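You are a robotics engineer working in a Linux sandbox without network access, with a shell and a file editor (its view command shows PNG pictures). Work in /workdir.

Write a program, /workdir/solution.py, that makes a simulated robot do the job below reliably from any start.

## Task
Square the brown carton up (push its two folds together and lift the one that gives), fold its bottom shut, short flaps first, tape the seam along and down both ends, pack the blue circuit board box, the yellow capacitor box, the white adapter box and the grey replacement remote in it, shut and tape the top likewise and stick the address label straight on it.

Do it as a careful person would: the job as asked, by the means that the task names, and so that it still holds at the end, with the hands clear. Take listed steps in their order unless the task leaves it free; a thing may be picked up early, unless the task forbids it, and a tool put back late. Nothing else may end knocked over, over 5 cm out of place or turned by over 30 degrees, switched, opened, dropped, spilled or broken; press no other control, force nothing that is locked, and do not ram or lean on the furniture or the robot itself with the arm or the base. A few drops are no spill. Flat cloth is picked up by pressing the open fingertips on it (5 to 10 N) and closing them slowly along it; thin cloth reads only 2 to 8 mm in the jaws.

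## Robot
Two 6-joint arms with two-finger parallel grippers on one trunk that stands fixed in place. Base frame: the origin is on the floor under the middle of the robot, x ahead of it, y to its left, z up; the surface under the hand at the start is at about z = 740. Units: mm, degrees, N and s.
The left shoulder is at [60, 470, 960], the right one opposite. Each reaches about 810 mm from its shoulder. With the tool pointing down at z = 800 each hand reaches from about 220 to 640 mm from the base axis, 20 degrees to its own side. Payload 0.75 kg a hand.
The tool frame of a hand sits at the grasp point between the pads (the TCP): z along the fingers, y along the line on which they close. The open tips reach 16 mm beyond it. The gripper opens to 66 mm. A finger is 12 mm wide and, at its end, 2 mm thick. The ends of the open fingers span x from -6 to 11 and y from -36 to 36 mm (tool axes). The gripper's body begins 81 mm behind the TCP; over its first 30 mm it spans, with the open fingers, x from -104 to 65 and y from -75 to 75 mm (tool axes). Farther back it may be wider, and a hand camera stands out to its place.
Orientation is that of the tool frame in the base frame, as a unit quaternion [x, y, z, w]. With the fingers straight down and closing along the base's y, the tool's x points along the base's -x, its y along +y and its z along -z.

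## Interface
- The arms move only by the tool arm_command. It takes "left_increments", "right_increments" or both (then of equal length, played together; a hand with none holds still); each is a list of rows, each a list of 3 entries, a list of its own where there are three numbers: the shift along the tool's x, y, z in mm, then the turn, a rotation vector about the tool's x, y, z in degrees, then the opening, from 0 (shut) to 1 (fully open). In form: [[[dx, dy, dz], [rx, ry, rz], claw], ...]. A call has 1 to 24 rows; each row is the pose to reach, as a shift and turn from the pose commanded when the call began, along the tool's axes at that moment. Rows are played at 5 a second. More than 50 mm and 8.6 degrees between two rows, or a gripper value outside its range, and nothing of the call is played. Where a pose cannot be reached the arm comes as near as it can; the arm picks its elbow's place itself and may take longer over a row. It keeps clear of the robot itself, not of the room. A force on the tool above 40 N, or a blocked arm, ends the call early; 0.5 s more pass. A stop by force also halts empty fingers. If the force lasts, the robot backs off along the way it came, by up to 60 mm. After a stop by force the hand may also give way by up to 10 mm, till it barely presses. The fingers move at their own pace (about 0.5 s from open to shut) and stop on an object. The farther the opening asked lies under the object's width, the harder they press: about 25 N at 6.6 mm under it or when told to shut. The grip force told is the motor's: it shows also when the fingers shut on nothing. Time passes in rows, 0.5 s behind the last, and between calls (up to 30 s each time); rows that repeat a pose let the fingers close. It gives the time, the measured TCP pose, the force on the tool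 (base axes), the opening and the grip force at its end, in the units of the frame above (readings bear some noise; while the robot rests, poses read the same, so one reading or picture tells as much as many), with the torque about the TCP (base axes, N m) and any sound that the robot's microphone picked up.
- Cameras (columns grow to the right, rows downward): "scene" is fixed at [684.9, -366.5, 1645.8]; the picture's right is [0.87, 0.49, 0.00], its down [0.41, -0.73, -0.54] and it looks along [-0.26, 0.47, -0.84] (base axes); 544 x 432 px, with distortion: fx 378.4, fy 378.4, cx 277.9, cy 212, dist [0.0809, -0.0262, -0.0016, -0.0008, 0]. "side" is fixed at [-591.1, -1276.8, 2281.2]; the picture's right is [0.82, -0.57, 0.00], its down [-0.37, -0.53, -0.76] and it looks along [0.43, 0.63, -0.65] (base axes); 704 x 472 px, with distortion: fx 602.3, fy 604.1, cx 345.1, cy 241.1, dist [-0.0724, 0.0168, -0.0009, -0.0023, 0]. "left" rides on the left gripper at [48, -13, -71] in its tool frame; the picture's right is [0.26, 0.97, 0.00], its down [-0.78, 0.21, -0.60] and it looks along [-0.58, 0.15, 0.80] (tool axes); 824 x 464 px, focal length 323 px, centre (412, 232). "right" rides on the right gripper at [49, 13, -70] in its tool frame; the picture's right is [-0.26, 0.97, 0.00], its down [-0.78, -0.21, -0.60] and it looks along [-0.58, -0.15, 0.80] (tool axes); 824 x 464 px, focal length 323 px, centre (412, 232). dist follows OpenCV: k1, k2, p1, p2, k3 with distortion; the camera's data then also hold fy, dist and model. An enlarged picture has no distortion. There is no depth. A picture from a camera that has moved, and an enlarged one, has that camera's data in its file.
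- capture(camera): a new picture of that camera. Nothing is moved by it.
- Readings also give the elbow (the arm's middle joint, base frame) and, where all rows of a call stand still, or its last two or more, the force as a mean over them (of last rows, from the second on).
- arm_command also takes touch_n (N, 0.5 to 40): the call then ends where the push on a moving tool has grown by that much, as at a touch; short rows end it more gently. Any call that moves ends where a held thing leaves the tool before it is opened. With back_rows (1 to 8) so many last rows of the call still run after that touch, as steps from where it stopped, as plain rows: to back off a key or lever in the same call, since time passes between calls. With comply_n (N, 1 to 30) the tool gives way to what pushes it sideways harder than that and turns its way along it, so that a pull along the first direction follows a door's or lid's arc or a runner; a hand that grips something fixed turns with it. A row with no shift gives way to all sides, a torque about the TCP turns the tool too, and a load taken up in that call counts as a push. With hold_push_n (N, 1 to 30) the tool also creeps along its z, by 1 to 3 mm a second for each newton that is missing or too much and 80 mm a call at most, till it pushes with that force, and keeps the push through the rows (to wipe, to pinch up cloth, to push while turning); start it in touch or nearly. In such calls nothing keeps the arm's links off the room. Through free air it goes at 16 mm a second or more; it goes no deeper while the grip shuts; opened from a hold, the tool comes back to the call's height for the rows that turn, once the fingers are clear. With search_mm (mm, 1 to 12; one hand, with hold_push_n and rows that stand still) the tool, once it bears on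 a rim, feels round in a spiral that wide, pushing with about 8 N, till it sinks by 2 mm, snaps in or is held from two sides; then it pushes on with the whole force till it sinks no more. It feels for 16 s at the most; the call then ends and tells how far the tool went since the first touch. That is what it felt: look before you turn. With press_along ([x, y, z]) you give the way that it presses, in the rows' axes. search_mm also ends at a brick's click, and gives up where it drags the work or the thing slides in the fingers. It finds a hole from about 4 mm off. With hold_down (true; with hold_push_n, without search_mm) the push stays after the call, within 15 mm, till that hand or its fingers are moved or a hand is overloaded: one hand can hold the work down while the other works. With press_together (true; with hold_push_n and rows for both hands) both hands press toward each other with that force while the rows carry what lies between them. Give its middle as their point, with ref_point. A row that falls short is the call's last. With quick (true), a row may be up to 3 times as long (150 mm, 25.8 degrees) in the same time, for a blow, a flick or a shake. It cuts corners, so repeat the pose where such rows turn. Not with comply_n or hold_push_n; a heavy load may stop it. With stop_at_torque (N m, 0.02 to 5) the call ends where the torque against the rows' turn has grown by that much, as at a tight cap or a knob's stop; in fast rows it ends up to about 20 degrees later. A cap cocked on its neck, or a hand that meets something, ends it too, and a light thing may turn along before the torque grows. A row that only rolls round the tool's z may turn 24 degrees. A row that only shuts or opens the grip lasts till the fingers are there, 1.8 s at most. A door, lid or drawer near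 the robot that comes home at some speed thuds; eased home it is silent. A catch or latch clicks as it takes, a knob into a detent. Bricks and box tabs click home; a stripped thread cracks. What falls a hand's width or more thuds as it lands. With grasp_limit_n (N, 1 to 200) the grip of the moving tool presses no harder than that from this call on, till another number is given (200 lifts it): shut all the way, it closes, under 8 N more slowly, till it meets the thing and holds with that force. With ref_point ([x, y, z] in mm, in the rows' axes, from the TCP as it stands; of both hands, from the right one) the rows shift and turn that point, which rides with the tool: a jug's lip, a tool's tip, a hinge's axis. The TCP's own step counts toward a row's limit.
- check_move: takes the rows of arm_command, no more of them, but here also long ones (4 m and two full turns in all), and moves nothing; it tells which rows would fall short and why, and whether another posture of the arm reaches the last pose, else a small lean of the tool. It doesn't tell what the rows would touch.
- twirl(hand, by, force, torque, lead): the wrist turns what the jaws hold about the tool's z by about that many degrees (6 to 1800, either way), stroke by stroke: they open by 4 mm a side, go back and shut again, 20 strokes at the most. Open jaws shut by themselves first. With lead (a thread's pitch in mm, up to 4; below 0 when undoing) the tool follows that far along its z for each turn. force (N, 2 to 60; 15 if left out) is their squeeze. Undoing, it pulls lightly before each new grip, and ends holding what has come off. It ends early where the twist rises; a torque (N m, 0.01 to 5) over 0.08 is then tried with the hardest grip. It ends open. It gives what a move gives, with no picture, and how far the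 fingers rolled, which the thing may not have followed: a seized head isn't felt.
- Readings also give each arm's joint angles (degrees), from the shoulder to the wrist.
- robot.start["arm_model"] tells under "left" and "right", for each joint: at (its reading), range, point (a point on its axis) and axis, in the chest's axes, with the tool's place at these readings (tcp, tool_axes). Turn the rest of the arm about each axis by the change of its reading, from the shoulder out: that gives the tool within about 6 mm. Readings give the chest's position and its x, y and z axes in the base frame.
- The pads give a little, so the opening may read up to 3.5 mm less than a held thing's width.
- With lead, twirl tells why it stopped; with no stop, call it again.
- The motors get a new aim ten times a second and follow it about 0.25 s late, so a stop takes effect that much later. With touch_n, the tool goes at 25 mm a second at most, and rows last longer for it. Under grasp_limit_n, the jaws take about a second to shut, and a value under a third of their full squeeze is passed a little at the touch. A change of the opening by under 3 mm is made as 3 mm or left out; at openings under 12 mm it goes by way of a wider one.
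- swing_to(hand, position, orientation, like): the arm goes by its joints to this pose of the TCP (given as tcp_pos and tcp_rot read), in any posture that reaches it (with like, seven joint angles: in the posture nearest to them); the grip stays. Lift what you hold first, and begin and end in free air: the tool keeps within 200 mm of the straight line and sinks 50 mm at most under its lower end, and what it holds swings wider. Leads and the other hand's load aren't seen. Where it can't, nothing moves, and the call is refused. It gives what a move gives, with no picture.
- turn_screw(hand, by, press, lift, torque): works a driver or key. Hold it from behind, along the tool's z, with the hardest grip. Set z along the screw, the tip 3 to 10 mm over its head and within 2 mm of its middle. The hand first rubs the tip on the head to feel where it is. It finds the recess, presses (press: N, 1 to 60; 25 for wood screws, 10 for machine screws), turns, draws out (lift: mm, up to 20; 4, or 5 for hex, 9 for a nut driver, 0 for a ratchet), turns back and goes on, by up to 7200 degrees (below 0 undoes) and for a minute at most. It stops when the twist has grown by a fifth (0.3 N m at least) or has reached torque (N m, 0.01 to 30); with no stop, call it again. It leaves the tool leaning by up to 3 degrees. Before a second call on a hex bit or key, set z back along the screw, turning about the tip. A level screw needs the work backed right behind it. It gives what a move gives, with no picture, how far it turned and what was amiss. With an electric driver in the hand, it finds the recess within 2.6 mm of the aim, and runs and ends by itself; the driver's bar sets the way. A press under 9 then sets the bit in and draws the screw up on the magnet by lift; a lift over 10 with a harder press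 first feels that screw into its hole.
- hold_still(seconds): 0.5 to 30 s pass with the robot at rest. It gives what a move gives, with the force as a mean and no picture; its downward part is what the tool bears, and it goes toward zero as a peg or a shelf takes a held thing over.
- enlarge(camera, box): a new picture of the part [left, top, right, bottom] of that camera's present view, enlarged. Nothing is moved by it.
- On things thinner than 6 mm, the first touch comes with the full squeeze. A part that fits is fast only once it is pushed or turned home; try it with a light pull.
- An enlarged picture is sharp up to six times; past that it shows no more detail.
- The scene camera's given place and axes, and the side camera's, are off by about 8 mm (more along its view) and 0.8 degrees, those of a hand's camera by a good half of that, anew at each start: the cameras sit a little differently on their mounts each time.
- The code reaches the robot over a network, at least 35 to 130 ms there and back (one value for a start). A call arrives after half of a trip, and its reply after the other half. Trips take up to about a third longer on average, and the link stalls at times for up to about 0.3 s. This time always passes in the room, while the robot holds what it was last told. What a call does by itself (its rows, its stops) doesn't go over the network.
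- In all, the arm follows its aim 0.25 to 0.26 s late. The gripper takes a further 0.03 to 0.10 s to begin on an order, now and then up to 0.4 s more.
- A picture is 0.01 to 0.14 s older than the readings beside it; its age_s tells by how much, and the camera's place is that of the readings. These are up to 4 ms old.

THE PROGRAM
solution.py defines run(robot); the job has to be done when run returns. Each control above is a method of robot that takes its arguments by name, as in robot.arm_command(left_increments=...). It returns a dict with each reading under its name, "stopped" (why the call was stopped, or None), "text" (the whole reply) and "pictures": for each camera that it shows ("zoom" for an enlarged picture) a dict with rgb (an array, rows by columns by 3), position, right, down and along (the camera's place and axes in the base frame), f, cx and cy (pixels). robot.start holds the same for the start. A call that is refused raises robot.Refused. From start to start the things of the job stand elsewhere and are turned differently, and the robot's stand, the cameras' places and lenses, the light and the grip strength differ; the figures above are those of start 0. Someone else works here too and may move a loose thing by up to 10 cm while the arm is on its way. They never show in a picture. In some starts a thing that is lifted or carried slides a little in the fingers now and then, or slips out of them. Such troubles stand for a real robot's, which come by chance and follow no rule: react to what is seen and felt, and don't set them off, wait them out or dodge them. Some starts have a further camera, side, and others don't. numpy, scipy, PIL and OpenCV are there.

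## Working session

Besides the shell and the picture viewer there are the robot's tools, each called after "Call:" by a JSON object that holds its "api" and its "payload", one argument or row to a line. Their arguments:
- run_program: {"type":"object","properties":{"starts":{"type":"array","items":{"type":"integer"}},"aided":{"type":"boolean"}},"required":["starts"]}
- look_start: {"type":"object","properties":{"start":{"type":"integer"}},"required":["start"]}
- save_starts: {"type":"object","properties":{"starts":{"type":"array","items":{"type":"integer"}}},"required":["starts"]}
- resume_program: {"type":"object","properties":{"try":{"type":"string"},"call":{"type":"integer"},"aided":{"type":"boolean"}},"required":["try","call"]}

Start 0 reads:
time_s: 0.0
left_tcp_pos: [384.3, 432.7, 988.4]
left_tcp_rot: [0.001, 1.0, 0.001, -0.004]
left_force: [-0.2, 0.3, 0.1]
left_ft_torque: [-0.02, 0.04, 0.01]
left_width: 66.0
left_gripper_force: 0.0
left_joint angles: [6.6, -4.1, 0.0, 108.7, 0.0, 76.0, 6.5]
left_elbow: [98.1, 465.8, 1263.9]
right_tcp_pos: [288.9, 10.4, 947.9]
right_tcp_rot: [-0.001, 1.0, -0.007, -0.004]
right_force: [-0.4, 0.6, 0.4]
right_ft_torque: [-0.04, 0.02, 0.01]
right_width: 66.0
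right_gripper_force: 0.0
right_joint angles: [64.5, 39.2, 0.0, 52.3, 0.0, 89.5, 64.4]
right_elbow: [160.9, -257.1, 1154.8]
chest position: [0.0, -0.1, 959.9]
chest axes: [[1.0, 0.0, 0.0], [0.0, 1.0, 0.0], [0.0, 0.0, 1.0]]
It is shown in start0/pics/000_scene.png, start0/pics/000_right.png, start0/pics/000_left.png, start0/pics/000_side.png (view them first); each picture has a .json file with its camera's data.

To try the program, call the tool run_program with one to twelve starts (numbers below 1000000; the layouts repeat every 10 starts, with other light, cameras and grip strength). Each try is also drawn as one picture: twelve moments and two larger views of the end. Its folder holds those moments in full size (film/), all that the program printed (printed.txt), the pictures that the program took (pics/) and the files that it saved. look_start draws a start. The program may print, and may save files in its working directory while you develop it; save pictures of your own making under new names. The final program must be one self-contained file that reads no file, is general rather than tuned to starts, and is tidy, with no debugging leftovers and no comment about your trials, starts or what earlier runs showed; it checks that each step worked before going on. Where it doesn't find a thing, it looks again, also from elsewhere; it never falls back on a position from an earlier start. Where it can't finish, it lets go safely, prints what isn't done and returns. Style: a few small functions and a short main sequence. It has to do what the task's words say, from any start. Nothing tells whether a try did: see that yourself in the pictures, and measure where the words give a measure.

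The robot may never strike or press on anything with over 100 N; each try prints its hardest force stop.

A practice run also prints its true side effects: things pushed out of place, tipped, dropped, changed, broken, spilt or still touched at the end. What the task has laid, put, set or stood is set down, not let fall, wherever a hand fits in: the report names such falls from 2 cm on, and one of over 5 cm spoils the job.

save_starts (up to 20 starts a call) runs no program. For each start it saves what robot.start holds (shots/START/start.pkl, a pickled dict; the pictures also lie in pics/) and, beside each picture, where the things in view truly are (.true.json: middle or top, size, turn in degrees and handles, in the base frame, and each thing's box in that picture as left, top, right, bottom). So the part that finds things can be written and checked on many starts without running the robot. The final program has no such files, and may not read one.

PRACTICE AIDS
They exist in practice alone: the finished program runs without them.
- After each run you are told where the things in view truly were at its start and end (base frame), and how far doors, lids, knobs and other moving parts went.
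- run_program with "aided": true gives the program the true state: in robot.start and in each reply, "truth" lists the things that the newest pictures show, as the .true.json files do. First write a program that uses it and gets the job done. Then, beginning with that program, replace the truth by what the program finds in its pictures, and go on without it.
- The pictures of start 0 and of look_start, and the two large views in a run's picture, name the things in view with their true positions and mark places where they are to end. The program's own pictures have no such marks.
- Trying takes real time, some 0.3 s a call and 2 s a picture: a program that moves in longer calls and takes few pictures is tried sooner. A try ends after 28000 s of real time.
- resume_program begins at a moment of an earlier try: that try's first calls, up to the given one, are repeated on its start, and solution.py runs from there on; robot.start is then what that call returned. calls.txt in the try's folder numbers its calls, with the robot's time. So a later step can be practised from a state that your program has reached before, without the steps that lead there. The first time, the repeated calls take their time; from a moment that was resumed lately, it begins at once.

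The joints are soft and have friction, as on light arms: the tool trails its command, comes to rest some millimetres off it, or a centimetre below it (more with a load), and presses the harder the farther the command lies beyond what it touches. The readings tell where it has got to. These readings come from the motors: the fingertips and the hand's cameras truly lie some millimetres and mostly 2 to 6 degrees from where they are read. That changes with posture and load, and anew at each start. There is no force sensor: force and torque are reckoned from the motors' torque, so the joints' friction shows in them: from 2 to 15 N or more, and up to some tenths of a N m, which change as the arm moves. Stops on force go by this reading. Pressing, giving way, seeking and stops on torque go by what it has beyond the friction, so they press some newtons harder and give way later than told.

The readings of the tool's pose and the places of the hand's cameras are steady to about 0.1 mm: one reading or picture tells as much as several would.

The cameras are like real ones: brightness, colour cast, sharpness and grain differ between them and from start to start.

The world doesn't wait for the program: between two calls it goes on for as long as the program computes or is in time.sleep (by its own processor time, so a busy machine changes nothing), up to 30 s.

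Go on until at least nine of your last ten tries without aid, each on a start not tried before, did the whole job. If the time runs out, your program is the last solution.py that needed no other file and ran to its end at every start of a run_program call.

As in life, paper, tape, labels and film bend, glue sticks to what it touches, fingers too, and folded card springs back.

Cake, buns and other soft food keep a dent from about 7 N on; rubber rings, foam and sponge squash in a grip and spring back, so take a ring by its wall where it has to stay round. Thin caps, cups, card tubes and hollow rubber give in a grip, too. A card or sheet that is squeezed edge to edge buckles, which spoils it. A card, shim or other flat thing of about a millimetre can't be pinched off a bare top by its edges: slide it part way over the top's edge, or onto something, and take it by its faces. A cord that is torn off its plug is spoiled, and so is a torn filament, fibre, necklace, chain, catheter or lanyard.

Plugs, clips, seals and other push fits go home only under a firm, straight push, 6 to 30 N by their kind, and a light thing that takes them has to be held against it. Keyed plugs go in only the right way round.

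```bash
cd /workdir; ls -laR . | head -50; nproc; free -g; python3 -c "import sys, numpy, scipy, cv2, PIL; print(sys.version, numpy.__version__, scipy.__version__, cv2.__version__, PIL.__version__)"; for f in start0/pics/*.json; do echo $f; cat $f; echo; done
```

```text
.:
total 16
drwxr-xr-x  4 agent agent 4096 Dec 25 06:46 .
drwxr-xr-x 22 root  root  4096 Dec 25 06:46 ..
drwxr-xr-x  2 agent agent 4096 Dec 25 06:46 pics
drwxr-xr-x  3 agent agent 4096 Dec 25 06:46 start0

./pics:
total 8
drwxr-xr-x 2 agent agent 4096 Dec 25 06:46 .
drwxr-xr-x 4 agent agent 4096 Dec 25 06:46 ..

./start0:
total 12
drwxr-xr-x 3 agent agent 4096 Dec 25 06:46 .
drwxr-xr-x 4 agent agent 4096 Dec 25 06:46 ..
drwxr-xr-x 2 agent agent 4096 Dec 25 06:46 pics

./start0/pics:
total 1872
drwxr-xr-x 2 agent agent   4096 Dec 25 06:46 .
drwxr-xr-x 3 agent agent   4096 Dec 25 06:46 ..
-rw-r--r-- 1 agent agent    194 Jan  1  1970 000_left.json
-rw-r--r-- 1 agent agent 478947 Jan  1  1970 000_left.png
-rw-r--r-- 1 agent agent    196 Jan  1  1970 000_right.json
-rw-r--r-- 1 agent agent 562057 Jan  1  1970 000_right.png
-rw-r--r-- 1 agent agent    275 Jan  1  1970 000_scene.json
-rw-r--r-- 1 agent agent 366252 Jan  1  1970 000_scene.png
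-rw-r--r-- 1 agent agent    277 Jan  1  1970 000_side.json
-rw-r--r-- 1 agent agent 479130 Jan  1  1970 000_side.png
2
               total        used        free      shared  buff/cache   available
Mem:               3           0           3           0           0           3
Swap:              0           0           0
3.13.15 (main, Aug  5 2026, 12:25:43) [GCC 15.3.0] 2.3.5 1.16.1 4.12.0 12.3.0
start0/pics/000_left.json
{"position": [336.5, 419.4, 1059.2], "right": [-0.2539, 0.9672, 0.0034], "down": [0.781, 0.203, 0.5906], "along": [0.5705, 0.1525, -0.8069], "f": 322.9, "cx": 412.0, "cy": 232.0, "age_s": 0.038}
start0/pics/000_right.json
{"position": [242.1, 23.9, 1018.7], "right": [0.2554, 0.9667, -0.0157], "down": [0.7797, -0.1963, 0.5945], "along": [0.5717, -0.1642, -0.8039], "f": 322.9, "cx": 412.0, "cy": 232.0, "age_s": 0.05}
start0/pics/000_scene.json
{"position": [684.9, -366.5, 1645.8], "right": [0.8713, 0.4907, 0.0], "down": [0.4136, -0.7344, -0.5382], "along": [-0.2641, 0.469, -0.8428], "f": 378.4, "cx": 277.9, "cy": 212.0, "fy": 378.4, "dist": [0.0809, -0.0262, -0.0016, -0.0008, 0], "model": "radial", "age_s": 0.079}
start0/pics/000_side.json
{"position": [-591.1, -1276.8, 2281.2], "right": [0.8217, -0.5699, 0.0], "down": [-0.3683, -0.5311, -0.763], "along": [0.4348, 0.627, -0.6464], "f": 602.3, "cx": 345.1, "cy": 241.1, "fy": 604.1, "dist": [-0.0724, 0.0168, -0.0009, -0.0023, 0], "model": "radial", "age_s": 0.087}
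```

View /workdir/start0/pics/000_scene.png

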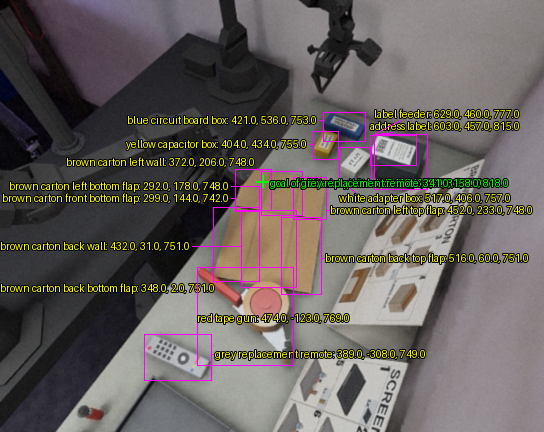

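View /workdir/start0/pics/000_side.png

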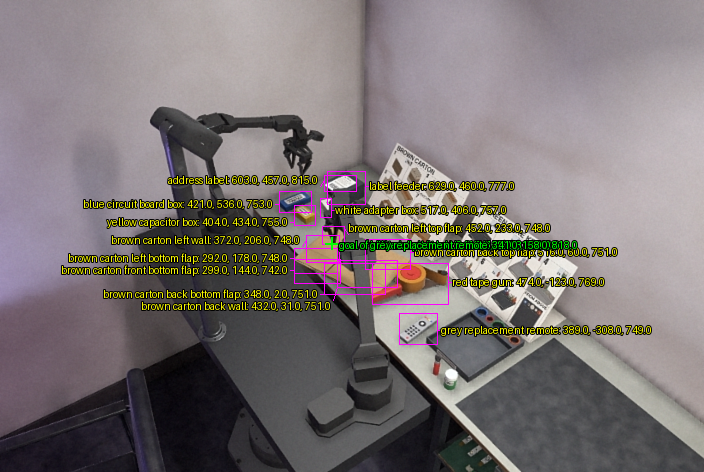

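View /workdir/start0/pics/000_left.png

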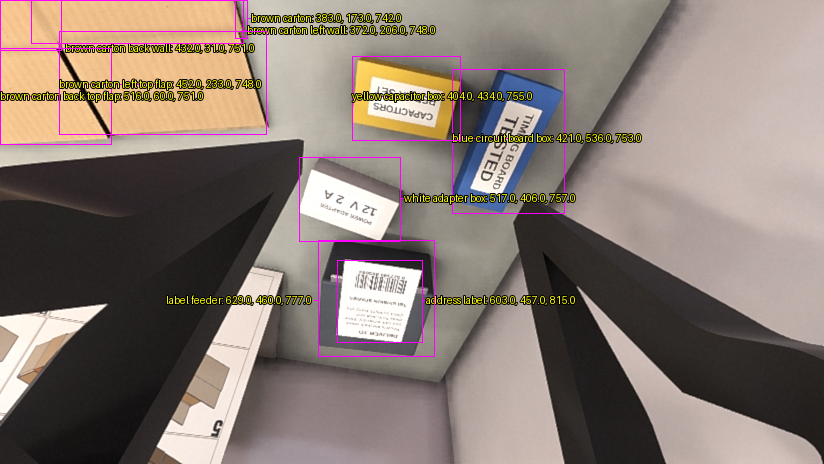

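View /workdir/start0/pics/000_right.png

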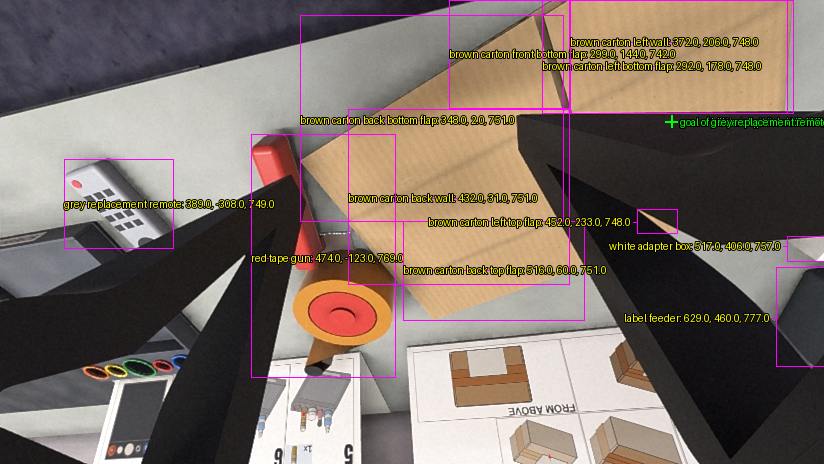

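Call:
{"api": "save_starts", "payload": {
  "starts": [0,1,2,3,4,5,6,7,8,9,10,11,12,13,14,15,16,17,18,19]
}}

```text
shots/0: start.pkl, pics/000_scene.true.json, pics/000_right.true.json, pics/000_left.true.json, pics/000_side.true.json
shots/1: start.pkl, pics/000_scene.true.json, pics/000_right.true.json, pics/000_left.true.json, pics/000_side.true.json
shots/2: start.pkl, pics/000_scene.true.json, pics/000_right.true.json, pics/000_left.true.json, pics/000_side.true.json
shots/3: start.pkl, pics/000_scene.true.json, pics/000_right.true.json, pics/000_left.true.json, pics/000_side.true.json
shots/4: start.pkl, pics/000_scene.true.json, pics/000_right.true.json, pics/000_left.true.json, pics/000_side.true.json
shots/5: start.pkl, pics/000_scene.true.json, pics/000_right.true.json, pics/000_left.true.json, pics/000_side.true.json
shots/6: start.pkl, pics/000_scene.true.json, pics/000_right.true.json, pics/000_left.true.json, pics/000_side.true.json
shots/7: start.pkl, pics/000_scene.true.json, pics/000_right.true.json, pics/000_left.true.json, pics/000_side.true.json
shots/8: start.pkl, pics/000_scene.true.json, pics/000_right.true.json, pics/000_left.true.json, pics/000_side.true.json
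shots/9: start.pkl, pics/000_scene.true.json, pics/000_right.true.json, pics/000_left.true.json, pics/000_side.true.json
shots/10: start.pkl, pics/000_scene.true.json, pics/000_right.true.json, pics/000_left.true.json, pics/000_side.true.json
shots/11: start.pkl, pics/000_scene.true.json, pics/000_right.true.json, pics/000_left.true.json, pics/000_side.true.json
shots/12: start.pkl, pics/000_scene.true.json, pics/000_right.true.json, pics/000_left.true.json, pics/000_side.true.json
shots/13: start.pkl, pics/000_scene.true.json, pics/000_right.true.json, pics/000_left.true.json, pics/000_side.true.json
shots/14: start.pkl, pics/000_scene.true.json, pics/000_right.true.json, pics/000_left.true.json, pics/000_side.true.json
shots/15: start.pkl, pics/000_scene.true.json, pics/000_right.true.json, pics/000_left.true.json, pics/000_side.true.json
shots/16: start.pkl, pics/000_scene.true.json, pics/000_right.true.json, pics/000_left.true.json, pics/000_side.true.json
shots/17: start.pkl, pics/000_scene.true.json, pics/000_right.true.json, pics/000_left.true.json, pics/000_side.true.json
shots/18: start.pkl, pics/000_scene.true.json, pics/000_right.true.json, pics/000_left.true.json, pics/000_side.true.json
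shots/19: start.pkl, pics/000_scene.true.json, pics/000_right.true.json, pics/000_left.true.json, pics/000_side.true.json
```

```bash
cd /workdir; ls shots/0 shots/0/pics; python3 -c "
import json
d=json.load(open('shots/0/pics/000_scene.true.json'))
for x in (d if isinstance(d,list) else d.items()): print(x)
"; python3 -c "
import pickle
d=pickle.load(open('shots/0/start.pkl','rb'))
for k,v in d.items():
    if k=='pictures':
        for c,p in v.items(): print(c,{a:(b if a!='rgb' else b.shape) for a,b in p.items()})
    else: print(k,v)
"
```

```text
shots/0:
pics
start.pkl

shots/0/pics:
000_left.json
000_left.png
000_left.true.json
000_right.json
000_right.png
000_right.true.json
000_scene.json
000_scene.png
000_scene.true.json
000_side.json
000_side.png
000_side.true.json
('time_s', 0.0)
('things', [{'name': 'brown carton', 'centre': [383.0, 173.0, 742.0], 'size': [220.0, 101.0, 4.0], 'yaw': -71.0, 'tilt': 0, 'foot_top_z': [740.0, 743.0]}, {'name': 'blue circuit board box', 'centre': [421.0, 536.0, 753.0], 'size': [125.0, 55.0, 26.0], 'yaw': 1.0, 'tilt': 0, 'foot_top_z': [740.0, 766.0], 'box': [323, 112, 365, 141]}, {'name': 'brown carton inside', 'top': [341.0, 158.0, 818.0], 'size': [208.0, 138.0], 'yaw': -71.0}, {'name': 'yellow capacitor box', 'centre': [404.0, 434.0, 755.0], 'size': [85.0, 50.0, 30.0], 'yaw': -85.0, 'tilt': 0, 'foot_top_z': [740.0, 770.0], 'box': [313, 131, 338, 159]}, {'name': 'white adapter box', 'centre': [517.0, 406.0, 757.0], 'size': [90.0, 52.0, 34.0], 'yaw': -98.0, 'tilt': 0, 'foot_top_z': [740.0, 774.0], 'box': [339, 147, 371, 180]}, {'name': 'grey replacement remote', 'centre': [389.0, -308.0, 749.0], 'size': [150.0, 42.0, 19.0], 'yaw': -174.0, 'tilt': 0, 'foot_top_z': [740.0, 759.0], 'box': [144, 334, 211, 380]}, {'name': 'address label',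 'centre': [603.0, 457.0, 815.0], 'size': [76.0, 114.0, 0.0], 'yaw': -85.0, 'tilt': 0, 'foot_top_z': [814.0, 816.0], 'box': [370, 135, 416, 165]}, {'name': 'brown carton back bottom flap', 'centre': [348.0, 2.0, 751.0], 'handles': [[332.0, -41.0, 751.0]], 'moves': 'turns', 'axis': [0.32, -0.95, 0.0], 'pivot': [384.0, 14.0, 751.0], 'now': 0.0, 'shut_open': [90.0, 0.0], 'box': [213, 207, 259, 281]}, {'name': 'brown carton back wall', 'centre': [432.0, 31.0, 751.0], 'moves': 'turns', 'axis': [-0.95, -0.32, 0.0], 'pivot': [468.0, -73.0, 749.0], 'now': 178.0, 'shut_open': [90.0, 0.0], 'box': [241, 210, 296, 287]}, {'name': 'brown carton front bottom flap', 'centre': [299.0, 144.0, 742.0], 'handles': [[260.0, 168.0, 742.0]], 'moves': 'turns', 'axis': [-0.32, 0.95, 0.0], 'pivot': [336.0, 156.0, 742.0], 'now': 0.0, 'shut_open': [90.0, 0.0], 'box': [235, 186, 259, 211]}, {'name': 'brown carton left bottom flap', 'centre': [292.0, 178.0, 748.0], 'handles': [[271.0, 146.0, 749.0]], 'moves': 'turns', 'axis': [0.32, -0.95, 0.03], 'pivot': [328.0, 191.0, 748.0], 'now': 0.0, 'shut_open': [90.0, 0.0], 'box': [235, 169, 271, 210]}, {'name': 'brown carton left wall', 'centre': [372.0, 206.0, 748.0], 'moves': 'turns', 'axis': [-0.95, -0.32, 0.0], 'pivot': [396.0, 135.0, 749.0], 'now': 2.0, 'shut_open': [90.0, 0.0], 'box': [261, 171, 302, 215]}, {'name': 'red tape gun', 'centre': [474.0, -123.0, 769.0], 'size': [307.0, 125.0, 58.0], 'yaw': -7.0, 'tilt': 0, 'foot_top_z': [740.0, 798.0], 'handles': [[379.0, -129.0, 769.0]], 'box': [197, 267, 293, 365]}, {'name': 'brown carton back top flap', 'centre': [516.0, 60.0, 751.0], 'handles': [[544.0, 69.0, 751.0]], 'moves': 'turns', 'axis': [-0.32, 0.95, 0.0], 'pivot': [480.0, 47.0, 751.0], 'now': 0.0, 'shut_open': [90.0, 0.0], 'box': [281, 217, 321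, 294]}, {'name': 'brown carton left top flap', 'centre': [452.0, 233.0, 748.0], 'handles': [[481.0, 243.0, 748.0]], 'moves': 'turns', 'axis': [-0.32, 0.95, -0.03], 'pivot': [416.0, 221.0, 748.0], 'now': 0.0, 'shut_open': [90.0, 0.0], 'box': [293, 177, 326, 219]}, {'name': 'label feeder', 'centre': [629.0, 460.0, 777.0], 'size': [120.0, 118.0, 75.0], 'yaw': -85.0, 'tilt': 0, 'foot_top_z': [740.0, 815.0], 'box': [374, 134, 427, 189]}])
stopped None
text time_s: 0.0
left_tcp_pos: [384.3, 432.7, 988.4]
left_tcp_rot: [0.001, 1.0, 0.001, -0.004]
left_force: [-0.2, 0.3, 0.1]
left_ft_torque: [-0.02, 0.04, 0.01]
left_width: 66.0
left_gripper_force: 0.0
left_joint angles: [6.6, -4.1, 0.0, 108.7, 0.0, 76.0, 6.5]
left_elbow: [98.1, 465.8, 1263.9]
right_tcp_pos: [288.9, 10.4, 947.9]
right_tcp_rot: [-0.001, 1.0, -0.007, -0.004]
right_force: [-0.4, 0.6, 0.4]
right_ft_torque: [-0.04, 0.02, 0.01]
right_width: 66.0
right_gripper_force: 0.0
right_joint angles: [64.5, 39.2, 0.0, 52.3, 0.0, 89.5, 64.4]
right_elbow: [160.9, -257.1, 1154.8]
chest position: [0.0, -0.1, 959.9]
chest axes: [[1.0, 0.0, 0.0], [0.0, 1.0, 0.0], [0.0, 0.0, 1.0]]
time_s 0.0
left_tcp_pos [384.3, 432.7, 988.4]
left_tcp_rot [0.001, 1.0, 0.001, -0.004]
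left_force [-0.2, 0.3, 0.1]
left_ft_torque [-0.02, 0.04, 0.01]
left_width 66.0
left_gripper_force 0.0
left_joint angles [6.6, -4.1, 0.0, 108.7, 0.0, 76.0, 6.5]
left_elbow [98.1, 465.8, 1263.9]
right_tcp_pos [288.9, 10.4, 947.9]
right_tcp_rot [-0.001, 1.0, -0.007, -0.004]
right_force [-0.4, 0.6, 0.4]
right_ft_torque [-0.04, 0.02, 0.01]
right_width 66.0
right_gripper_force 0.0
right_joint angles [64.5, 39.2, 0.0, 52.3, 0.0, 89.5, 64.4]
right_elbow [160.9, -257.1, 1154.8]
chest position [0.0, -0.1, 959.9]
chest axes [[1.0, 0.0, 0.0], [0.0, 1.0, 0.0], [0.0, 0.0, 1.0]]
scene {'position': array([ 684.9, -366.5, 1645.8]), 'right': array([0.8713, 0.4907, 0.    ]), 'down': array([ 0.4136, -0.7344, -0.5382]), 'along': array([-0.2641,  0.469 , -0.8428]), 'f': 378.4, 'cx': 277.9, 'cy': 212.0, 'fy': 378.4, 'dist': array([ 0.0809, -0.0262, -0.0016, -0.0008,  0.    ]), 'model': 'radial', 'age_s': 0.079, 'rgb': (432, 544, 3)}
right {'position': array([ 242.1,   23.9, 1018.7]), 'right': array([ 0.2554,  0.9667, -0.0157]), 'down': array([ 0.7797, -0.1963,  0.5945]), 'along': array([ 0.5717, -0.1642, -0.8039]), 'f': 322.9, 'cx': 412.0, 'cy': 232.0, 'age_s': 0.05, 'rgb': (464, 824, 3)}
left {'position': array([ 336.5,  419.4, 1059.2]), 'right': array([-0.2539,  0.9672,  0.0034]), 'down': array([0.781 , 0.203 , 0.5906]), 'along': array([ 0.5705,  0.1525, -0.8069]), 'f': 322.9, 'cx': 412.0, 'cy': 232.0, 'age_s': 0.038, 'rgb': (464, 824, 3)}
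side {'position': array([ -591.1, -1276.8,  2281.2]), 'right': array([ 0.8217, -0.5699,  0.    ]), 'down': array([-0.3683, -0.5311, -0.763 ]), 'along': array([ 0.4348,  0.627 , -0.6464]), 'f': 602.3, 'cx': 345.1, 'cy': 241.1, 'fy': 604.1, 'dist': array([-0.0724,  0.0168, -0.0009, -0.0023,  0.    ]), 'model': 'radial', 'age_s': 0.087, 'rgb': (472, 704, 3)}
arm_model {'left': {'at': [6.61, -4.13, 0.0, 108.68, -0.01, 75.98, 6.49], 'range': [[-175.0, 175.0], [-104.0, 70.0], [0.0, 0.0], [2.0, 178.0], [-175.0, 175.0], [-105.0, 126.0], [-175.0, 175.0]], 'point': [[60.0, 470.0, -48.0], [60.0, 470.0, 0.0], [60.0, 470.0, 0.0], [97.5, 465.7, 303.5], [289.8, 443.4, 253.3], [386.0, 432.2, 228.2], [385.0, 432.4, 123.4]], 'axis': [[0.0, 0.0, -1.0], [0.1151, 0.9933, 0.0], [0.0, 0.0, 0.0], [0.1151, 0.9933, 0.0], [-0.9615, 0.1114, 0.2511], [0.1152, 0.9933, 0.0002], [0.0091, -0.0013, 1.0]], 'slides': [False, False, False, False, False, False, False], 'tcp': [384.2, 432.5, 28.4], 'tool_axes': [[-1.0, 0.0013, 0.0083], [0.0013, 1.0, 0.0013], [-0.0083, 0.0013, -1.0]]}, 'right': {'at': [64.5, 39.18, 0.0, 52.26, 0.03, 89.51, 64.39], 'range': [[-175.0, 175.0], [-104.0, 70.0], [0.0, 0.0], [2.0, 178.0], [-175.0, 175.0], [-105.0, 126.0], [-175.0, 175.0]], 'point': [[60.0, -470.0, -48.1], [60.0, -470.0, 0.0], [60.0, -470.0, 0.0], [161.5, -257.3, 194.9], [247.6, -76.8, 189.9], [290.6, 13.4, 187.4], [289.8, 11.9, 82.7]], 'axis': [[0.0, 0.0, 1.0], [-0.9025, 0.4306, 0.0], [0.0, 0.0, 0.0], [-0.9025, 0.4306, 0.0], [0.4305, 0.9023, -0.0251], [-0.9025, 0.4306, 0.0004], [-0.0075, -0.0147, -0.9999]], 'slides': [False, False, False, False, False, False, False], 'tcp': [289.2, 10.5, -12.3], 'tool_axes': [[-1.0, -0.0009, 0.0067], [-0.001, 0.9999, -0.0147], [-0.0067, -0.0147, -0.9999]]}}
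```

```bash
cd /workdir; python3 -c "
import json,pickle
for s in range(20):
    d=pickle.load(open(f'shots/{s}/start.pkl','rb'))
    print('=====',s,d['left_tcp_pos'],d['right_tcp_pos'],d['chest position'], d['pictures']['scene']['position'],d['pictures']['scene']['f'], list(d['pictures']))
    T={}
    for c in d['pictures']:
        for t in json.load(open(f'shots/{s}/pics/000_{c}.true.json'))['things']: T[t['name']]=t
    for n,t in T.items():
        if 'size' in t: print('  ',n,t.get('centre',t.get('top')),t['size'],t['yaw'],t.get('handles',''))
"
python3 -c "
from PIL import Image
ims=[Image.open(f'/workdir/shots/{s}/pics/000_scene.png') for s in range(12)]
W,H=ims[0].size
M=Image.new('RGB',(W*4,H*3))
for i,im in enumerate(ims): M.paste(im,((i%4)*W,(i//4)*H))
M.save('/workdir/pics/m_scene.png')
"
```

```text
===== 0 [384.3, 432.7, 988.4] [288.9, 10.4, 947.9] [0.0, -0.1, 959.9] [ 684.9 -366.5 1645.8] 378.4 ['scene', 'right', 'left', 'side']
   brown carton [383.0, 173.0, 742.0] [220.0, 101.0, 4.0] -71.0 
   blue circuit board box [421.0, 536.0, 753.0] [125.0, 55.0, 26.0] 1.0 
   brown carton inside [341.0, 158.0, 818.0] [208.0, 138.0] -71.0 
   yellow capacitor box [404.0, 434.0, 755.0] [85.0, 50.0, 30.0] -85.0 
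   white adapter box [517.0, 406.0, 757.0] [90.0, 52.0, 34.0] -98.0 
   grey replacement remote [389.0, -308.0, 749.0] [150.0, 42.0, 19.0] -174.0 
   address label [603.0, 457.0, 815.0] [76.0, 114.0, 0.0] -85.0 
   red tape gun [474.0, -123.0, 769.0] [307.0, 125.0, 58.0] -7.0 [[379.0, -129.0, 769.0]]
   label feeder [629.0, 460.0, 777.0] [120.0, 118.0, 75.0] -85.0 
===== 1 [301.0, 349.6, 1029.9] [288.3, 7.8, 947.7] [-0.1, 0.1, 960.0] [ 561.1 -800.4 1779. ] 521.4 ['scene', 'right', 'left', 'side']
   brown carton [434.0, 219.0, 742.0] [220.0, 101.0, 4.0] -74.0 
   blue circuit board box [374.0, 432.0, 753.0] [125.0, 55.0, 26.0] -88.0 
   brown carton inside [391.0, 206.0, 818.0] [208.0, 138.0] -74.0 
   yellow capacitor box [481.0, 403.0, 755.0] [85.0, 50.0, 30.0] 22.0 
   white adapter box [512.0, 499.0, 757.0] [90.0, 52.0, 34.0] 14.0 
   grey replacement remote [482.0, -283.0, 749.0] [150.0, 42.0, 19.0] -173.0 
   address label [688.0, 493.0, 815.0] [76.0, 114.0, 0.0] -123.0 
   red tape gun [497.0, -148.0, 769.0] [307.0, 125.0, 58.0] 11.0 [[409.0, -182.0, 769.0]]
===== 2 [301.5, 454.6, 1054.9] [288.0, 26.9, 947.9] [-0.0, -0.1, 960.2] [ 772.  -530.9 1521.4] 380.2 ['scene', 'right', 'left', 'side']
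   blue circuit board box [407.0, 483.0, 753.0] [125.0, 55.0, 26.0] -96.0 
   brown carton inside [460.0, 241.0, 818.0] [208.0, 138.0] -111.0 
   yellow capacitor box [521.0, 541.0, 755.0] [85.0, 50.0, 30.0] 51.0 
   white adapter box [526.0, 425.0, 757.0] [90.0, 52.0, 34.0] -94.0 
   grey replacement remote [469.0, -316.0, 749.0] [150.0, 42.0, 19.0] 173.0 
   address label [679.0, 530.0, 815.0] [76.0, 114.0, 0.0] -93.0 
   red tape gun [502.0, -151.0, 769.0] [307.0, 125.0, 58.0] 0.0 [[409.0, -168.0, 769.0]]
===== 3 [329.7, 398.6, 1074.0] [289.1, 1.7, 948.6] [-0.2, 0.1, 959.8] [ 568.  -472.3 1638.4] 365.6 ['scene', 'right', 'left', 'side']
   brown carton [421.0, 206.0, 742.0] [220.0, 101.0, 4.0] -83.0 
   blue circuit board box [353.0, 543.0, 753.0] [125.0, 55.0, 26.0] 30.0 
   brown carton inside [376.0, 201.0, 818.0] [208.0, 138.0] -83.0 
   yellow capacitor box [340.0, 414.0, 755.0] [85.0, 50.0, 30.0] -103.0 
   white adapter box [496.0, 416.0, 757.0] [90.0, 52.0, 34.0] -49.0 
   grey replacement remote [451.0, -303.0, 749.0] [150.0, 42.0, 19.0] -15.0 
   address label [614.0, 496.0, 815.0] [76.0, 114.0, 0.0] -73.0 
   red tape gun [466.0, -152.0, 769.0] [307.0, 125.0, 58.0] 0.0 [[373.0, -170.0, 769.0]]
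===== 4 [337.6, 468.9, 1030.0] [288.5, 21.1, 948.0] [0.1, 0.0, 960.1] [ -65.  -409.  1555.7] 468.8 ['scene', 'right', 'left', 'side']
   brown carton [346.0, 217.0, 742.0] [220.0, 101.0, 4.0] -85.0 
   blue circuit board box [347.0, 505.0, 753.0] [125.0, 55.0, 26.0] 112.0 
   brown carton inside [301.0, 213.0, 818.0] [208.0, 138.0] -85.0 
   yellow capacitor box [499.0, 377.0, 755.0] [85.0, 50.0, 30.0] 68.0 
   white adapter box [491.0, 510.0, 757.0] [90.0, 52.0, 34.0] -87.0 
   grey replacement remote [446.0, -279.0, 749.0] [150.0, 42.0, 19.0] -151.0 
   address label [638.0, 473.0, 815.0] [76.0, 114.0, 0.0] -58.0 
   red tape gun [414.0, -108.0, 769.0] [307.0, 125.0, 58.0] -6.0 [[319.0, -117.0, 769.0]]
===== 5 [350.4, 394.0, 1017.2] [286.5, 40.6, 967.5] [0.0, 0.0, 960.0] [ 214.6 -351.  1655.5] 417.4 ['scene', 'right', 'left', 'side']
   brown carton [492.0, 212.0, 742.0] [220.0, 101.0, 4.0] -87.0 
   blue circuit board box [491.0, 545.0, 753.0] [125.0, 55.0, 26.0] 180.0 
   brown carton inside [447.0, 209.0, 818.0] [208.0, 138.0] -87.0 
   yellow capacitor box [353.0, 436.0, 755.0] [85.0, 50.0, 30.0] 43.0 
   white adapter box [509.0, 401.0, 757.0] [90.0, 52.0, 34.0] -34.0 
   grey replacement remote [486.0, -249.0, 749.0] [150.0, 42.0, 19.0] -179.0 
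   address label [653.0, 466.0, 815.0] [76.0, 114.0, 0.0] -111.0 
   red tape gun [462.0, -117.0, 769.0] [307.0, 125.0, 58.0] 9.0 [[373.0, -150.0, 769.0]]
===== 6 [353.0, 469.4, 1080.5] [287.7, 31.5, 948.4] [0.0, -0.1, 960.0] [  -6.8 -655.6 1846.2] 581.5 ['scene', 'right', 'left', 'side']
   brown carton [522.0, 225.0, 742.0] [220.0, 101.0, 4.0] -96.0 
   blue circuit board box [369.0, 466.0, 753.0] [125.0, 55.0, 26.0] -83.0 
   brown carton inside [478.0, 229.0, 818.0] [208.0, 138.0] -96.0 
   yellow capacitor box [471.0, 470.0, 755.0] [85.0, 50.0, 30.0] -104.0 
   white adapter box [558.0, 489.0, 757.0] [90.0, 52.0, 34.0] -82.0 
   grey replacement remote [599.0, -285.0, 749.0] [150.0, 42.0, 19.0] -13.0 
   address label [665.0, 526.0, 815.0] [76.0, 114.0, 0.0] -114.0 
   red tape gun [512.0, -129.0, 769.0] [307.0, 125.0, 58.0] -13.0 [[417.0, -124.0, 769.0]]
===== 7 [318.8, 481.5, 1020.9] [289.5, 14.6, 987.4] [-0.0, -0.0, 960.0] [ 727.3 -874.  1699.2] 570.8 ['scene', 'right', 'left', 'side']
   brown carton [452.0, 243.0, 742.0] [220.0, 101.0, 4.0] -83.0 
   blue circuit board box [336.0, 538.0, 753.0] [125.0, 55.0, 26.0] 1.0 
   brown carton inside [408.0, 238.0, 818.0] [208.0, 138.0] -83.0 
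   yellow capacitor box [385.0, 432.0, 755.0] [85.0, 50.0, 30.0] 24.0 
   white adapter box [535.0, 427.0, 757.0] [90.0, 52.0, 34.0] -117.0 
   grey replacement remote [392.0, -286.0, 749.0] [150.0, 42.0, 19.0] -144.0 
   address label [645.0, 498.0, 815.0] [76.0, 114.0, 0.0] -76.0 
   red tape gun [439.0, -129.0, 769.0] [307.0, 125.0, 58.0] -5.0 [[344.0, -138.0, 769.0]]
===== 8 [345.1, 464.0, 1006.8] [288.4, 21.5, 948.0] [0.1, 0.1, 959.9] [ 621.2 -542.7 1465.1] 409.6 ['scene', 'right', 'left', 'side']
   brown carton [412.0, 220.0, 742.0] [220.0, 101.0, 4.0] -91.0 
   blue circuit board box [409.0, 531.0, 753.0] [125.0, 55.0, 26.0] -24.0 
   brown carton inside [367.0, 221.0, 818.0] [208.0, 138.0] -91.0 
   yellow capacitor box [395.0, 393.0, 755.0] [85.0, 50.0, 30.0] -31.0 
   white adapter box [513.0, 410.0, 757.0] [90.0, 52.0, 34.0] -62.0 
   grey replacement remote [383.0, -254.0, 749.0] [150.0, 42.0, 19.0] 172.0 
   address label [653.0, 489.0, 815.0] [76.0, 114.0, 0.0] -105.0 
   red tape gun [442.0, -138.0, 769.0] [307.0, 125.0, 58.0] 0.0 [[349.0, -155.0, 769.0]]
===== 9 [329.0, 394.7, 1039.8] [288.3, 20.4, 947.6] [-0.1, -0.1, 960.0] [ 266.9 -643.  1424.5] 397.0 ['scene', 'right', 'left', 'side']
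   brown carton [502.0, 215.0, 742.0] [220.0, 101.0, 4.0] -90.0 
   blue circuit board box [363.0, 502.0, 753.0] [125.0, 55.0, 26.0] -114.0 
   brown carton inside [457.0, 215.0, 818.0] [208.0, 138.0] -90.0 
   yellow capacitor box [492.0, 550.0, 755.0] [85.0, 50.0, 30.0] -37.0 
   white adapter box [484.0, 421.0, 757.0] [90.0, 52.0, 34.0] -75.0 
   grey replacement remote [468.0, -314.0, 749.0] [150.0, 42.0, 19.0] 9.0 
   address label [672.0, 475.0, 815.0] [76.0, 114.0, 0.0] -90.0 
   red tape gun [511.0, -140.0, 769.0] [307.0, 125.0, 58.0] 0.0 [[417.0, -157.0, 769.0]]
===== 10 [330.7, 410.0, 1003.1] [288.9, 15.8, 947.5] [0.1, -0.1, 960.0] [ 311.2 -571.8 1535.4] 386.4 ['scene', 'right', 'left', 'side']
   brown carton [383.0, 173.0, 742.0] [220.0, 101.0, 4.0] -71.0 
   blue circuit board box [421.0, 536.0, 753.0] [125.0, 55.0, 26.0] 1.0 
   brown carton inside [341.0, 158.0, 818.0] [208.0, 138.0] -71.0 
   yellow capacitor box [404.0, 434.0, 755.0] [85.0, 50.0, 30.0] -85.0 
   white adapter box [517.0, 406.0, 757.0] [90.0, 52.0, 34.0] -98.0 
   grey replacement remote [389.0, -308.0, 749.0] [150.0, 42.0, 19.0] -174.0 
   address label [603.0, 457.0, 815.0] [76.0, 114.0, 0.0] -85.0 
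   red tape gun [474.0, -123.0, 769.0] [307.0, 125.0, 58.0] -7.0 [[379.0, -129.0, 769.0]]
===== 11 [385.5, 449.2, 1008.3] [288.7, 8.1, 988.5] [-0.0, -0.1, 960.0] [ 694.7 -647.2 1352.5] 408.4 ['scene', 'right', 'left', 'side']
   brown carton [434.0, 219.0, 742.0] [220.0, 101.0, 4.0] -74.0 
   blue circuit board box [373.0, 432.0, 753.0] [125.0, 55.0, 26.0] -88.0 
   brown carton inside [391.0, 206.0, 818.0] [208.0, 138.0] -74.0 
   yellow capacitor box [481.0, 403.0, 755.0] [85.0, 50.0, 30.0] 22.0 
   white adapter box [512.0, 499.0, 757.0] [90.0, 52.0, 34.0] 15.0 
   grey replacement remote [482.0, -283.0, 749.0] [150.0, 42.0, 19.0] -173.0 
   address label [688.0, 494.0, 815.0] [76.0, 114.0, 0.0] -123.0 
   red tape gun [497.0, -147.0, 769.0] [307.0, 125.0, 58.0] 11.0 [[409.0, -182.0, 769.0]]
===== 12 [367.0, 460.4, 976.9] [289.3, -0.7, 948.4] [0.1, -0.0, 960.2] [ 574.3 -419.9 1676. ] 338.6 ['scene', 'right', 'left', 'side']
   brown carton [502.0, 225.0, 742.0] [220.0, 101.0, 4.0] -111.0 
   blue circuit board box [407.0, 483.0, 753.0] [125.0, 55.0, 26.0] -96.0 
   brown carton inside [460.0, 241.0, 818.0] [208.0, 138.0] -111.0 
   yellow capacitor box [520.0, 541.0, 755.0] [85.0, 50.0, 30.0] 51.0 
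   white adapter box [526.0, 425.0, 757.0] [90.0, 52.0, 34.0] -94.0 
   grey replacement remote [469.0, -316.0, 749.0] [150.0, 42.0, 19.0] 173.0 
   address label [679.0, 530.0, 815.0] [76.0, 114.0, 0.0] -93.0 
   red tape gun [502.0, -151.0, 769.0] [307.0, 125.0, 58.0] 0.0 [[409.0, -168.0, 769.0]]
===== 13 [290.7, 372.2, 1071.0] [285.1, 53.2, 950.4] [-0.0, -0.0, 960.0] [ 618.4 -734.8 1869.5] 521.8 ['scene', 'right', 'left', 'side']
   brown carton [421.0, 206.0, 742.0] [220.0, 101.0, 4.0] -83.0 
   blue circuit board box [354.0, 543.0, 753.0] [125.0, 55.0, 26.0] 30.0 
   brown carton inside [376.0, 201.0, 818.0] [208.0, 138.0] -83.0 
   yellow capacitor box [340.0, 414.0, 755.0] [85.0, 50.0, 30.0] -103.0 
   white adapter box [496.0, 416.0, 757.0] [90.0, 52.0, 34.0] -49.0 
   grey replacement remote [451.0, -303.0, 749.0] [150.0, 42.0, 19.0] -15.0 
   address label [614.0, 496.0, 815.0] [76.0, 114.0, 0.0] -73.0 
===== 14 [363.8, 422.7, 1009.9] [288.1, 26.9, 948.3] [-0.0, 0.1, 959.8] [ 536.1 -641.  1447.1] 381.8 ['scene', 'right', 'left', 'side']
   brown carton [346.0, 217.0, 742.0] [220.0, 101.0, 4.0] -85.0 
   blue circuit board box [347.0, 505.0, 753.0] [125.0, 55.0, 26.0] 112.0 
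   brown carton inside [301.0, 213.0, 818.0] [208.0, 138.0] -85.0 
   yellow capacitor box [499.0, 377.0, 755.0] [85.0, 50.0, 30.0] 68.0 
   white adapter box [491.0, 510.0, 757.0] [90.0, 52.0, 34.0] -87.0 
   grey replacement remote [446.0, -279.0, 749.0] [150.0, 42.0, 19.0] -151.0 
   address label [638.0, 473.0, 815.0] [76.0, 114.0, 0.0] -58.0 
   red tape gun [414.0, -108.0, 769.0] [307.0, 125.0, 58.0] -6.0 [[319.0, -117.0, 769.0]]
===== 15 [353.9, 474.9, 1081.8] [287.8, 26.8, 947.6] [0.0, 0.1, 959.7] [ 440.9 -464.1 1593.6] 368.6 ['scene', 'right', 'left', 'side']
   brown carton [492.0, 212.0, 742.0] [220.0, 101.0, 4.0] -87.0 
   blue circuit board box [491.0, 544.0, 753.0] [125.0, 55.0, 26.0] 179.0 
   brown carton inside [448.0, 209.0, 818.0] [208.0, 138.0] -87.0 
   yellow capacitor box [354.0, 436.0, 755.0] [85.0, 50.0, 30.0] 43.0 
   white adapter box [509.0, 400.0, 757.0] [90.0, 52.0, 34.0] -35.0 
   grey replacement remote [486.0, -249.0, 749.0] [150.0, 42.0, 19.0] -179.0 
   address label [654.0, 465.0, 815.0] [76.0, 114.0, 0.0] -111.0 
   red tape gun [462.0, -118.0, 769.0] [307.0, 125.0, 58.0] 9.0 [[373.0, -150.0, 769.0]]
===== 16 [352.5, 458.3, 974.3] [288.4, 22.2, 948.1] [0.0, -0.0, 960.1] [ 312.9 -545.  1578.4] 417.7 ['scene', 'right', 'left', 'side']
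   blue circuit board box [369.0, 466.0, 753.0] [125.0, 55.0, 26.0] -83.0 
   brown carton inside [477.0, 229.0, 818.0] [208.0, 138.0] -95.0 
   yellow capacitor box [471.0, 470.0, 755.0] [85.0, 50.0, 30.0] -104.0 
   white adapter box [558.0, 489.0, 757.0] [90.0, 52.0, 34.0] -82.0 
   grey replacement remote [599.0, -285.0, 749.0] [150.0, 42.0, 19.0] -13.0 
   address label [664.0, 526.0, 815.0] [76.0, 114.0, 0.0] -114.0 
   red tape gun [512.0, -128.0, 769.0] [307.0, 125.0, 58.0] -13.0 [[417.0, -124.0, 769.0]]
===== 17 [369.5, 403.4, 1054.9] [287.6, 29.7, 947.3] [-0.1, -0.0, 960.0] [ 203.5  162.  1832.7] 510.3 ['scene', 'right', 'left', 'side']
   brown carton [452.0, 243.0, 742.0] [220.0, 101.0, 4.0] -83.0 
   blue circuit board box [336.0, 538.0, 753.0] [125.0, 55.0, 26.0] 1.0 
   brown carton inside [408.0, 238.0, 818.0] [208.0, 138.0] -83.0 
   yellow capacitor box [385.0, 432.0, 755.0] [85.0, 50.0, 30.0] 24.0 
   white adapter box [535.0, 427.0, 757.0] [90.0, 52.0, 34.0] -117.0 
   grey replacement remote [392.0, -286.0, 749.0] [150.0, 42.0, 19.0] -144.0 
   address label [645.0, 498.0, 815.0] [76.0, 114.0, 0.0] -76.0 
   red tape gun [439.0, -129.0, 769.0] [307.0, 125.0, 58.0] -5.0 [[344.0, -138.0, 769.0]]
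===== 18 [333.9, 407.7, 1003.8] [287.7, 27.8, 948.1] [0.1, 0.0, 960.1] [ 700.7 -299.3 1650.9] 406.1 ['scene', 'right', 'left', 'side']
   brown carton [412.0, 220.0, 742.0] [220.0, 101.0, 4.0] -91.0 
   blue circuit board box [409.0, 531.0, 753.0] [125.0, 55.0, 26.0] -24.0 
   brown carton inside [367.0, 221.0, 818.0] [208.0, 138.0] -91.0 
   yellow capacitor box [395.0, 392.0, 755.0] [85.0, 50.0, 30.0] -31.0 
   white adapter box [513.0, 410.0, 757.0] [90.0, 52.0, 34.0] -62.0 
   grey replacement remote [383.0, -254.0, 749.0] [150.0, 42.0, 19.0] 172.0 
   address label [653.0, 489.0, 815.0] [76.0, 114.0, 0.0] -105.0 
   red tape gun [442.0, -139.0, 769.0] [307.0, 125.0, 58.0] 0.0 [[349.0, -156.0, 769.0]]
===== 19 [300.3, 377.6, 1048.2] [284.1, 54.3, 947.4] [-0.0, 0.2, 959.9] [  95.9 -485.6 1530.4] 396.6 ['scene', 'right', 'left', 'side']
   brown carton [502.0, 215.0, 742.0] [220.0, 101.0, 4.0] -90.0 
   blue circuit board box [363.0, 502.0, 753.0] [125.0, 55.0, 26.0] -114.0 
   brown carton inside [457.0, 215.0, 818.0] [208.0, 138.0] -90.0 
   yellow capacitor box [492.0, 550.0, 755.0] [85.0, 50.0, 30.0] -37.0 
   white adapter box [484.0, 421.0, 757.0] [90.0, 52.0, 34.0] -75.0 
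   grey replacement remote [468.0, -314.0, 749.0] [150.0, 42.0, 19.0] 9.0 
   address label [672.0, 475.0, 815.0] [76.0, 114.0, 0.0] -90.0 
   red tape gun [511.0, -140.0, 769.0] [307.0, 125.0, 58.0] 0.0 [[417.0, -157.0, 769.0]]
```

View /workdir/pics/m_scene.png

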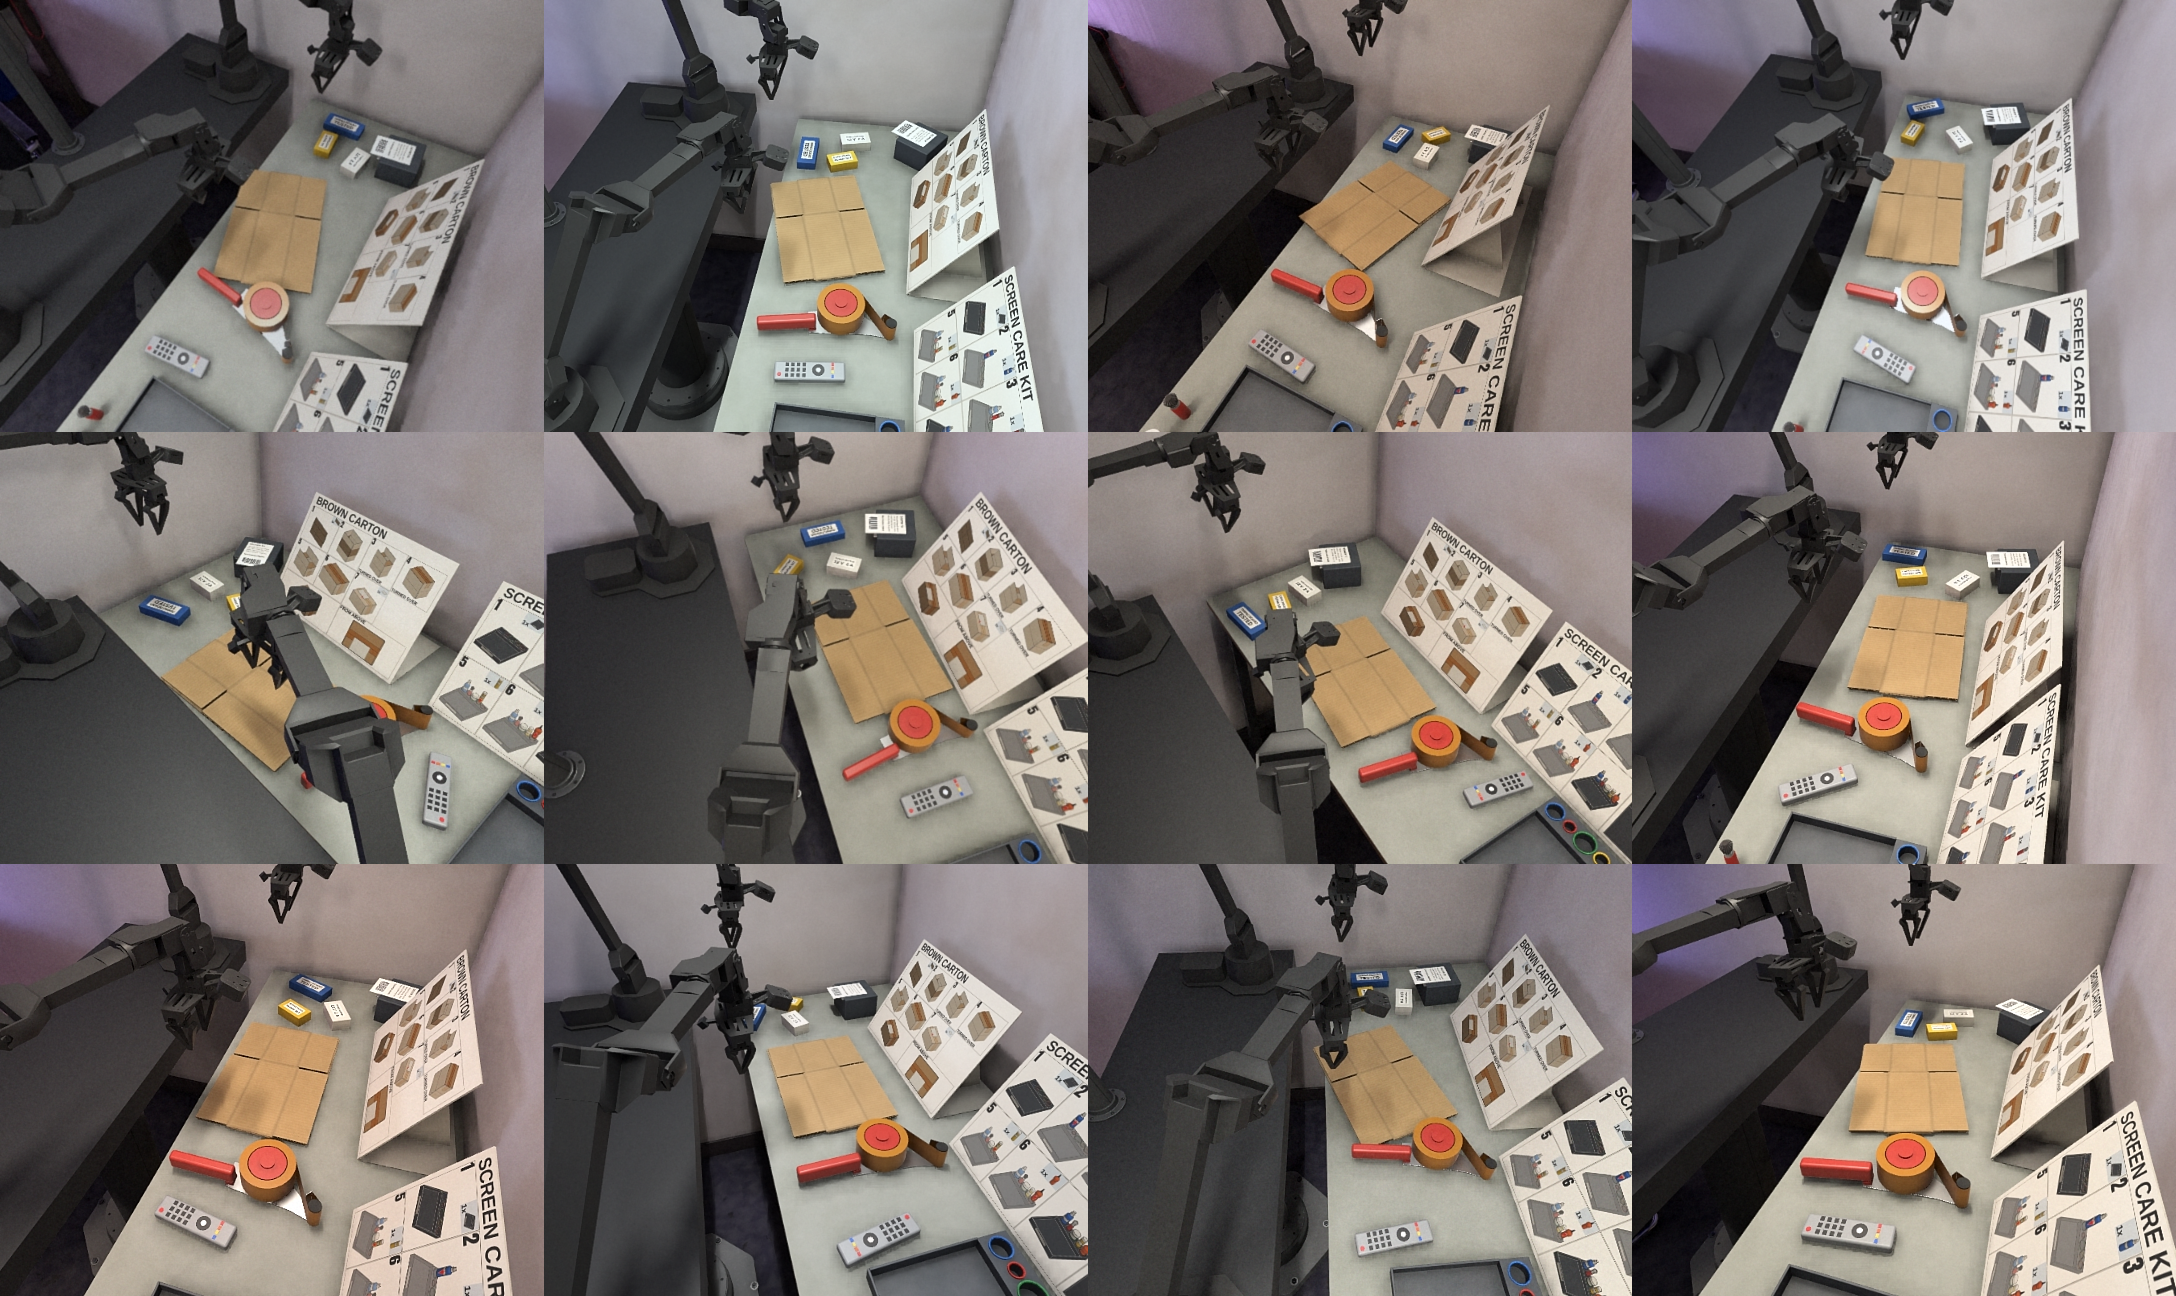

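```bash
cd /workdir; cat > solution.py <<'EOF'
import numpy as np, json
from PIL import Image
def run(robot):
    print(robot.start.get('truth'))
    print([m for m in dir(robot) if not m.startswith('_')])
    for name,cam,box in [('board1','scene',[330,60,470,200]),('board2','scene',[320,140,460,280]),('gun','scene',[190,270,370,390]),('carton','scene',[170,130,370,290]),('feeder','scene',[240,90,400,190]),('side','side',[250,100,600,400])]:
        r=robot.enlarge(camera=cam,box=box)
        print(r['text'])
        Image.fromarray(r['pictures']['zoom']['rgb']).save(name+'.png')
EOF
```

```text
(no output)
```

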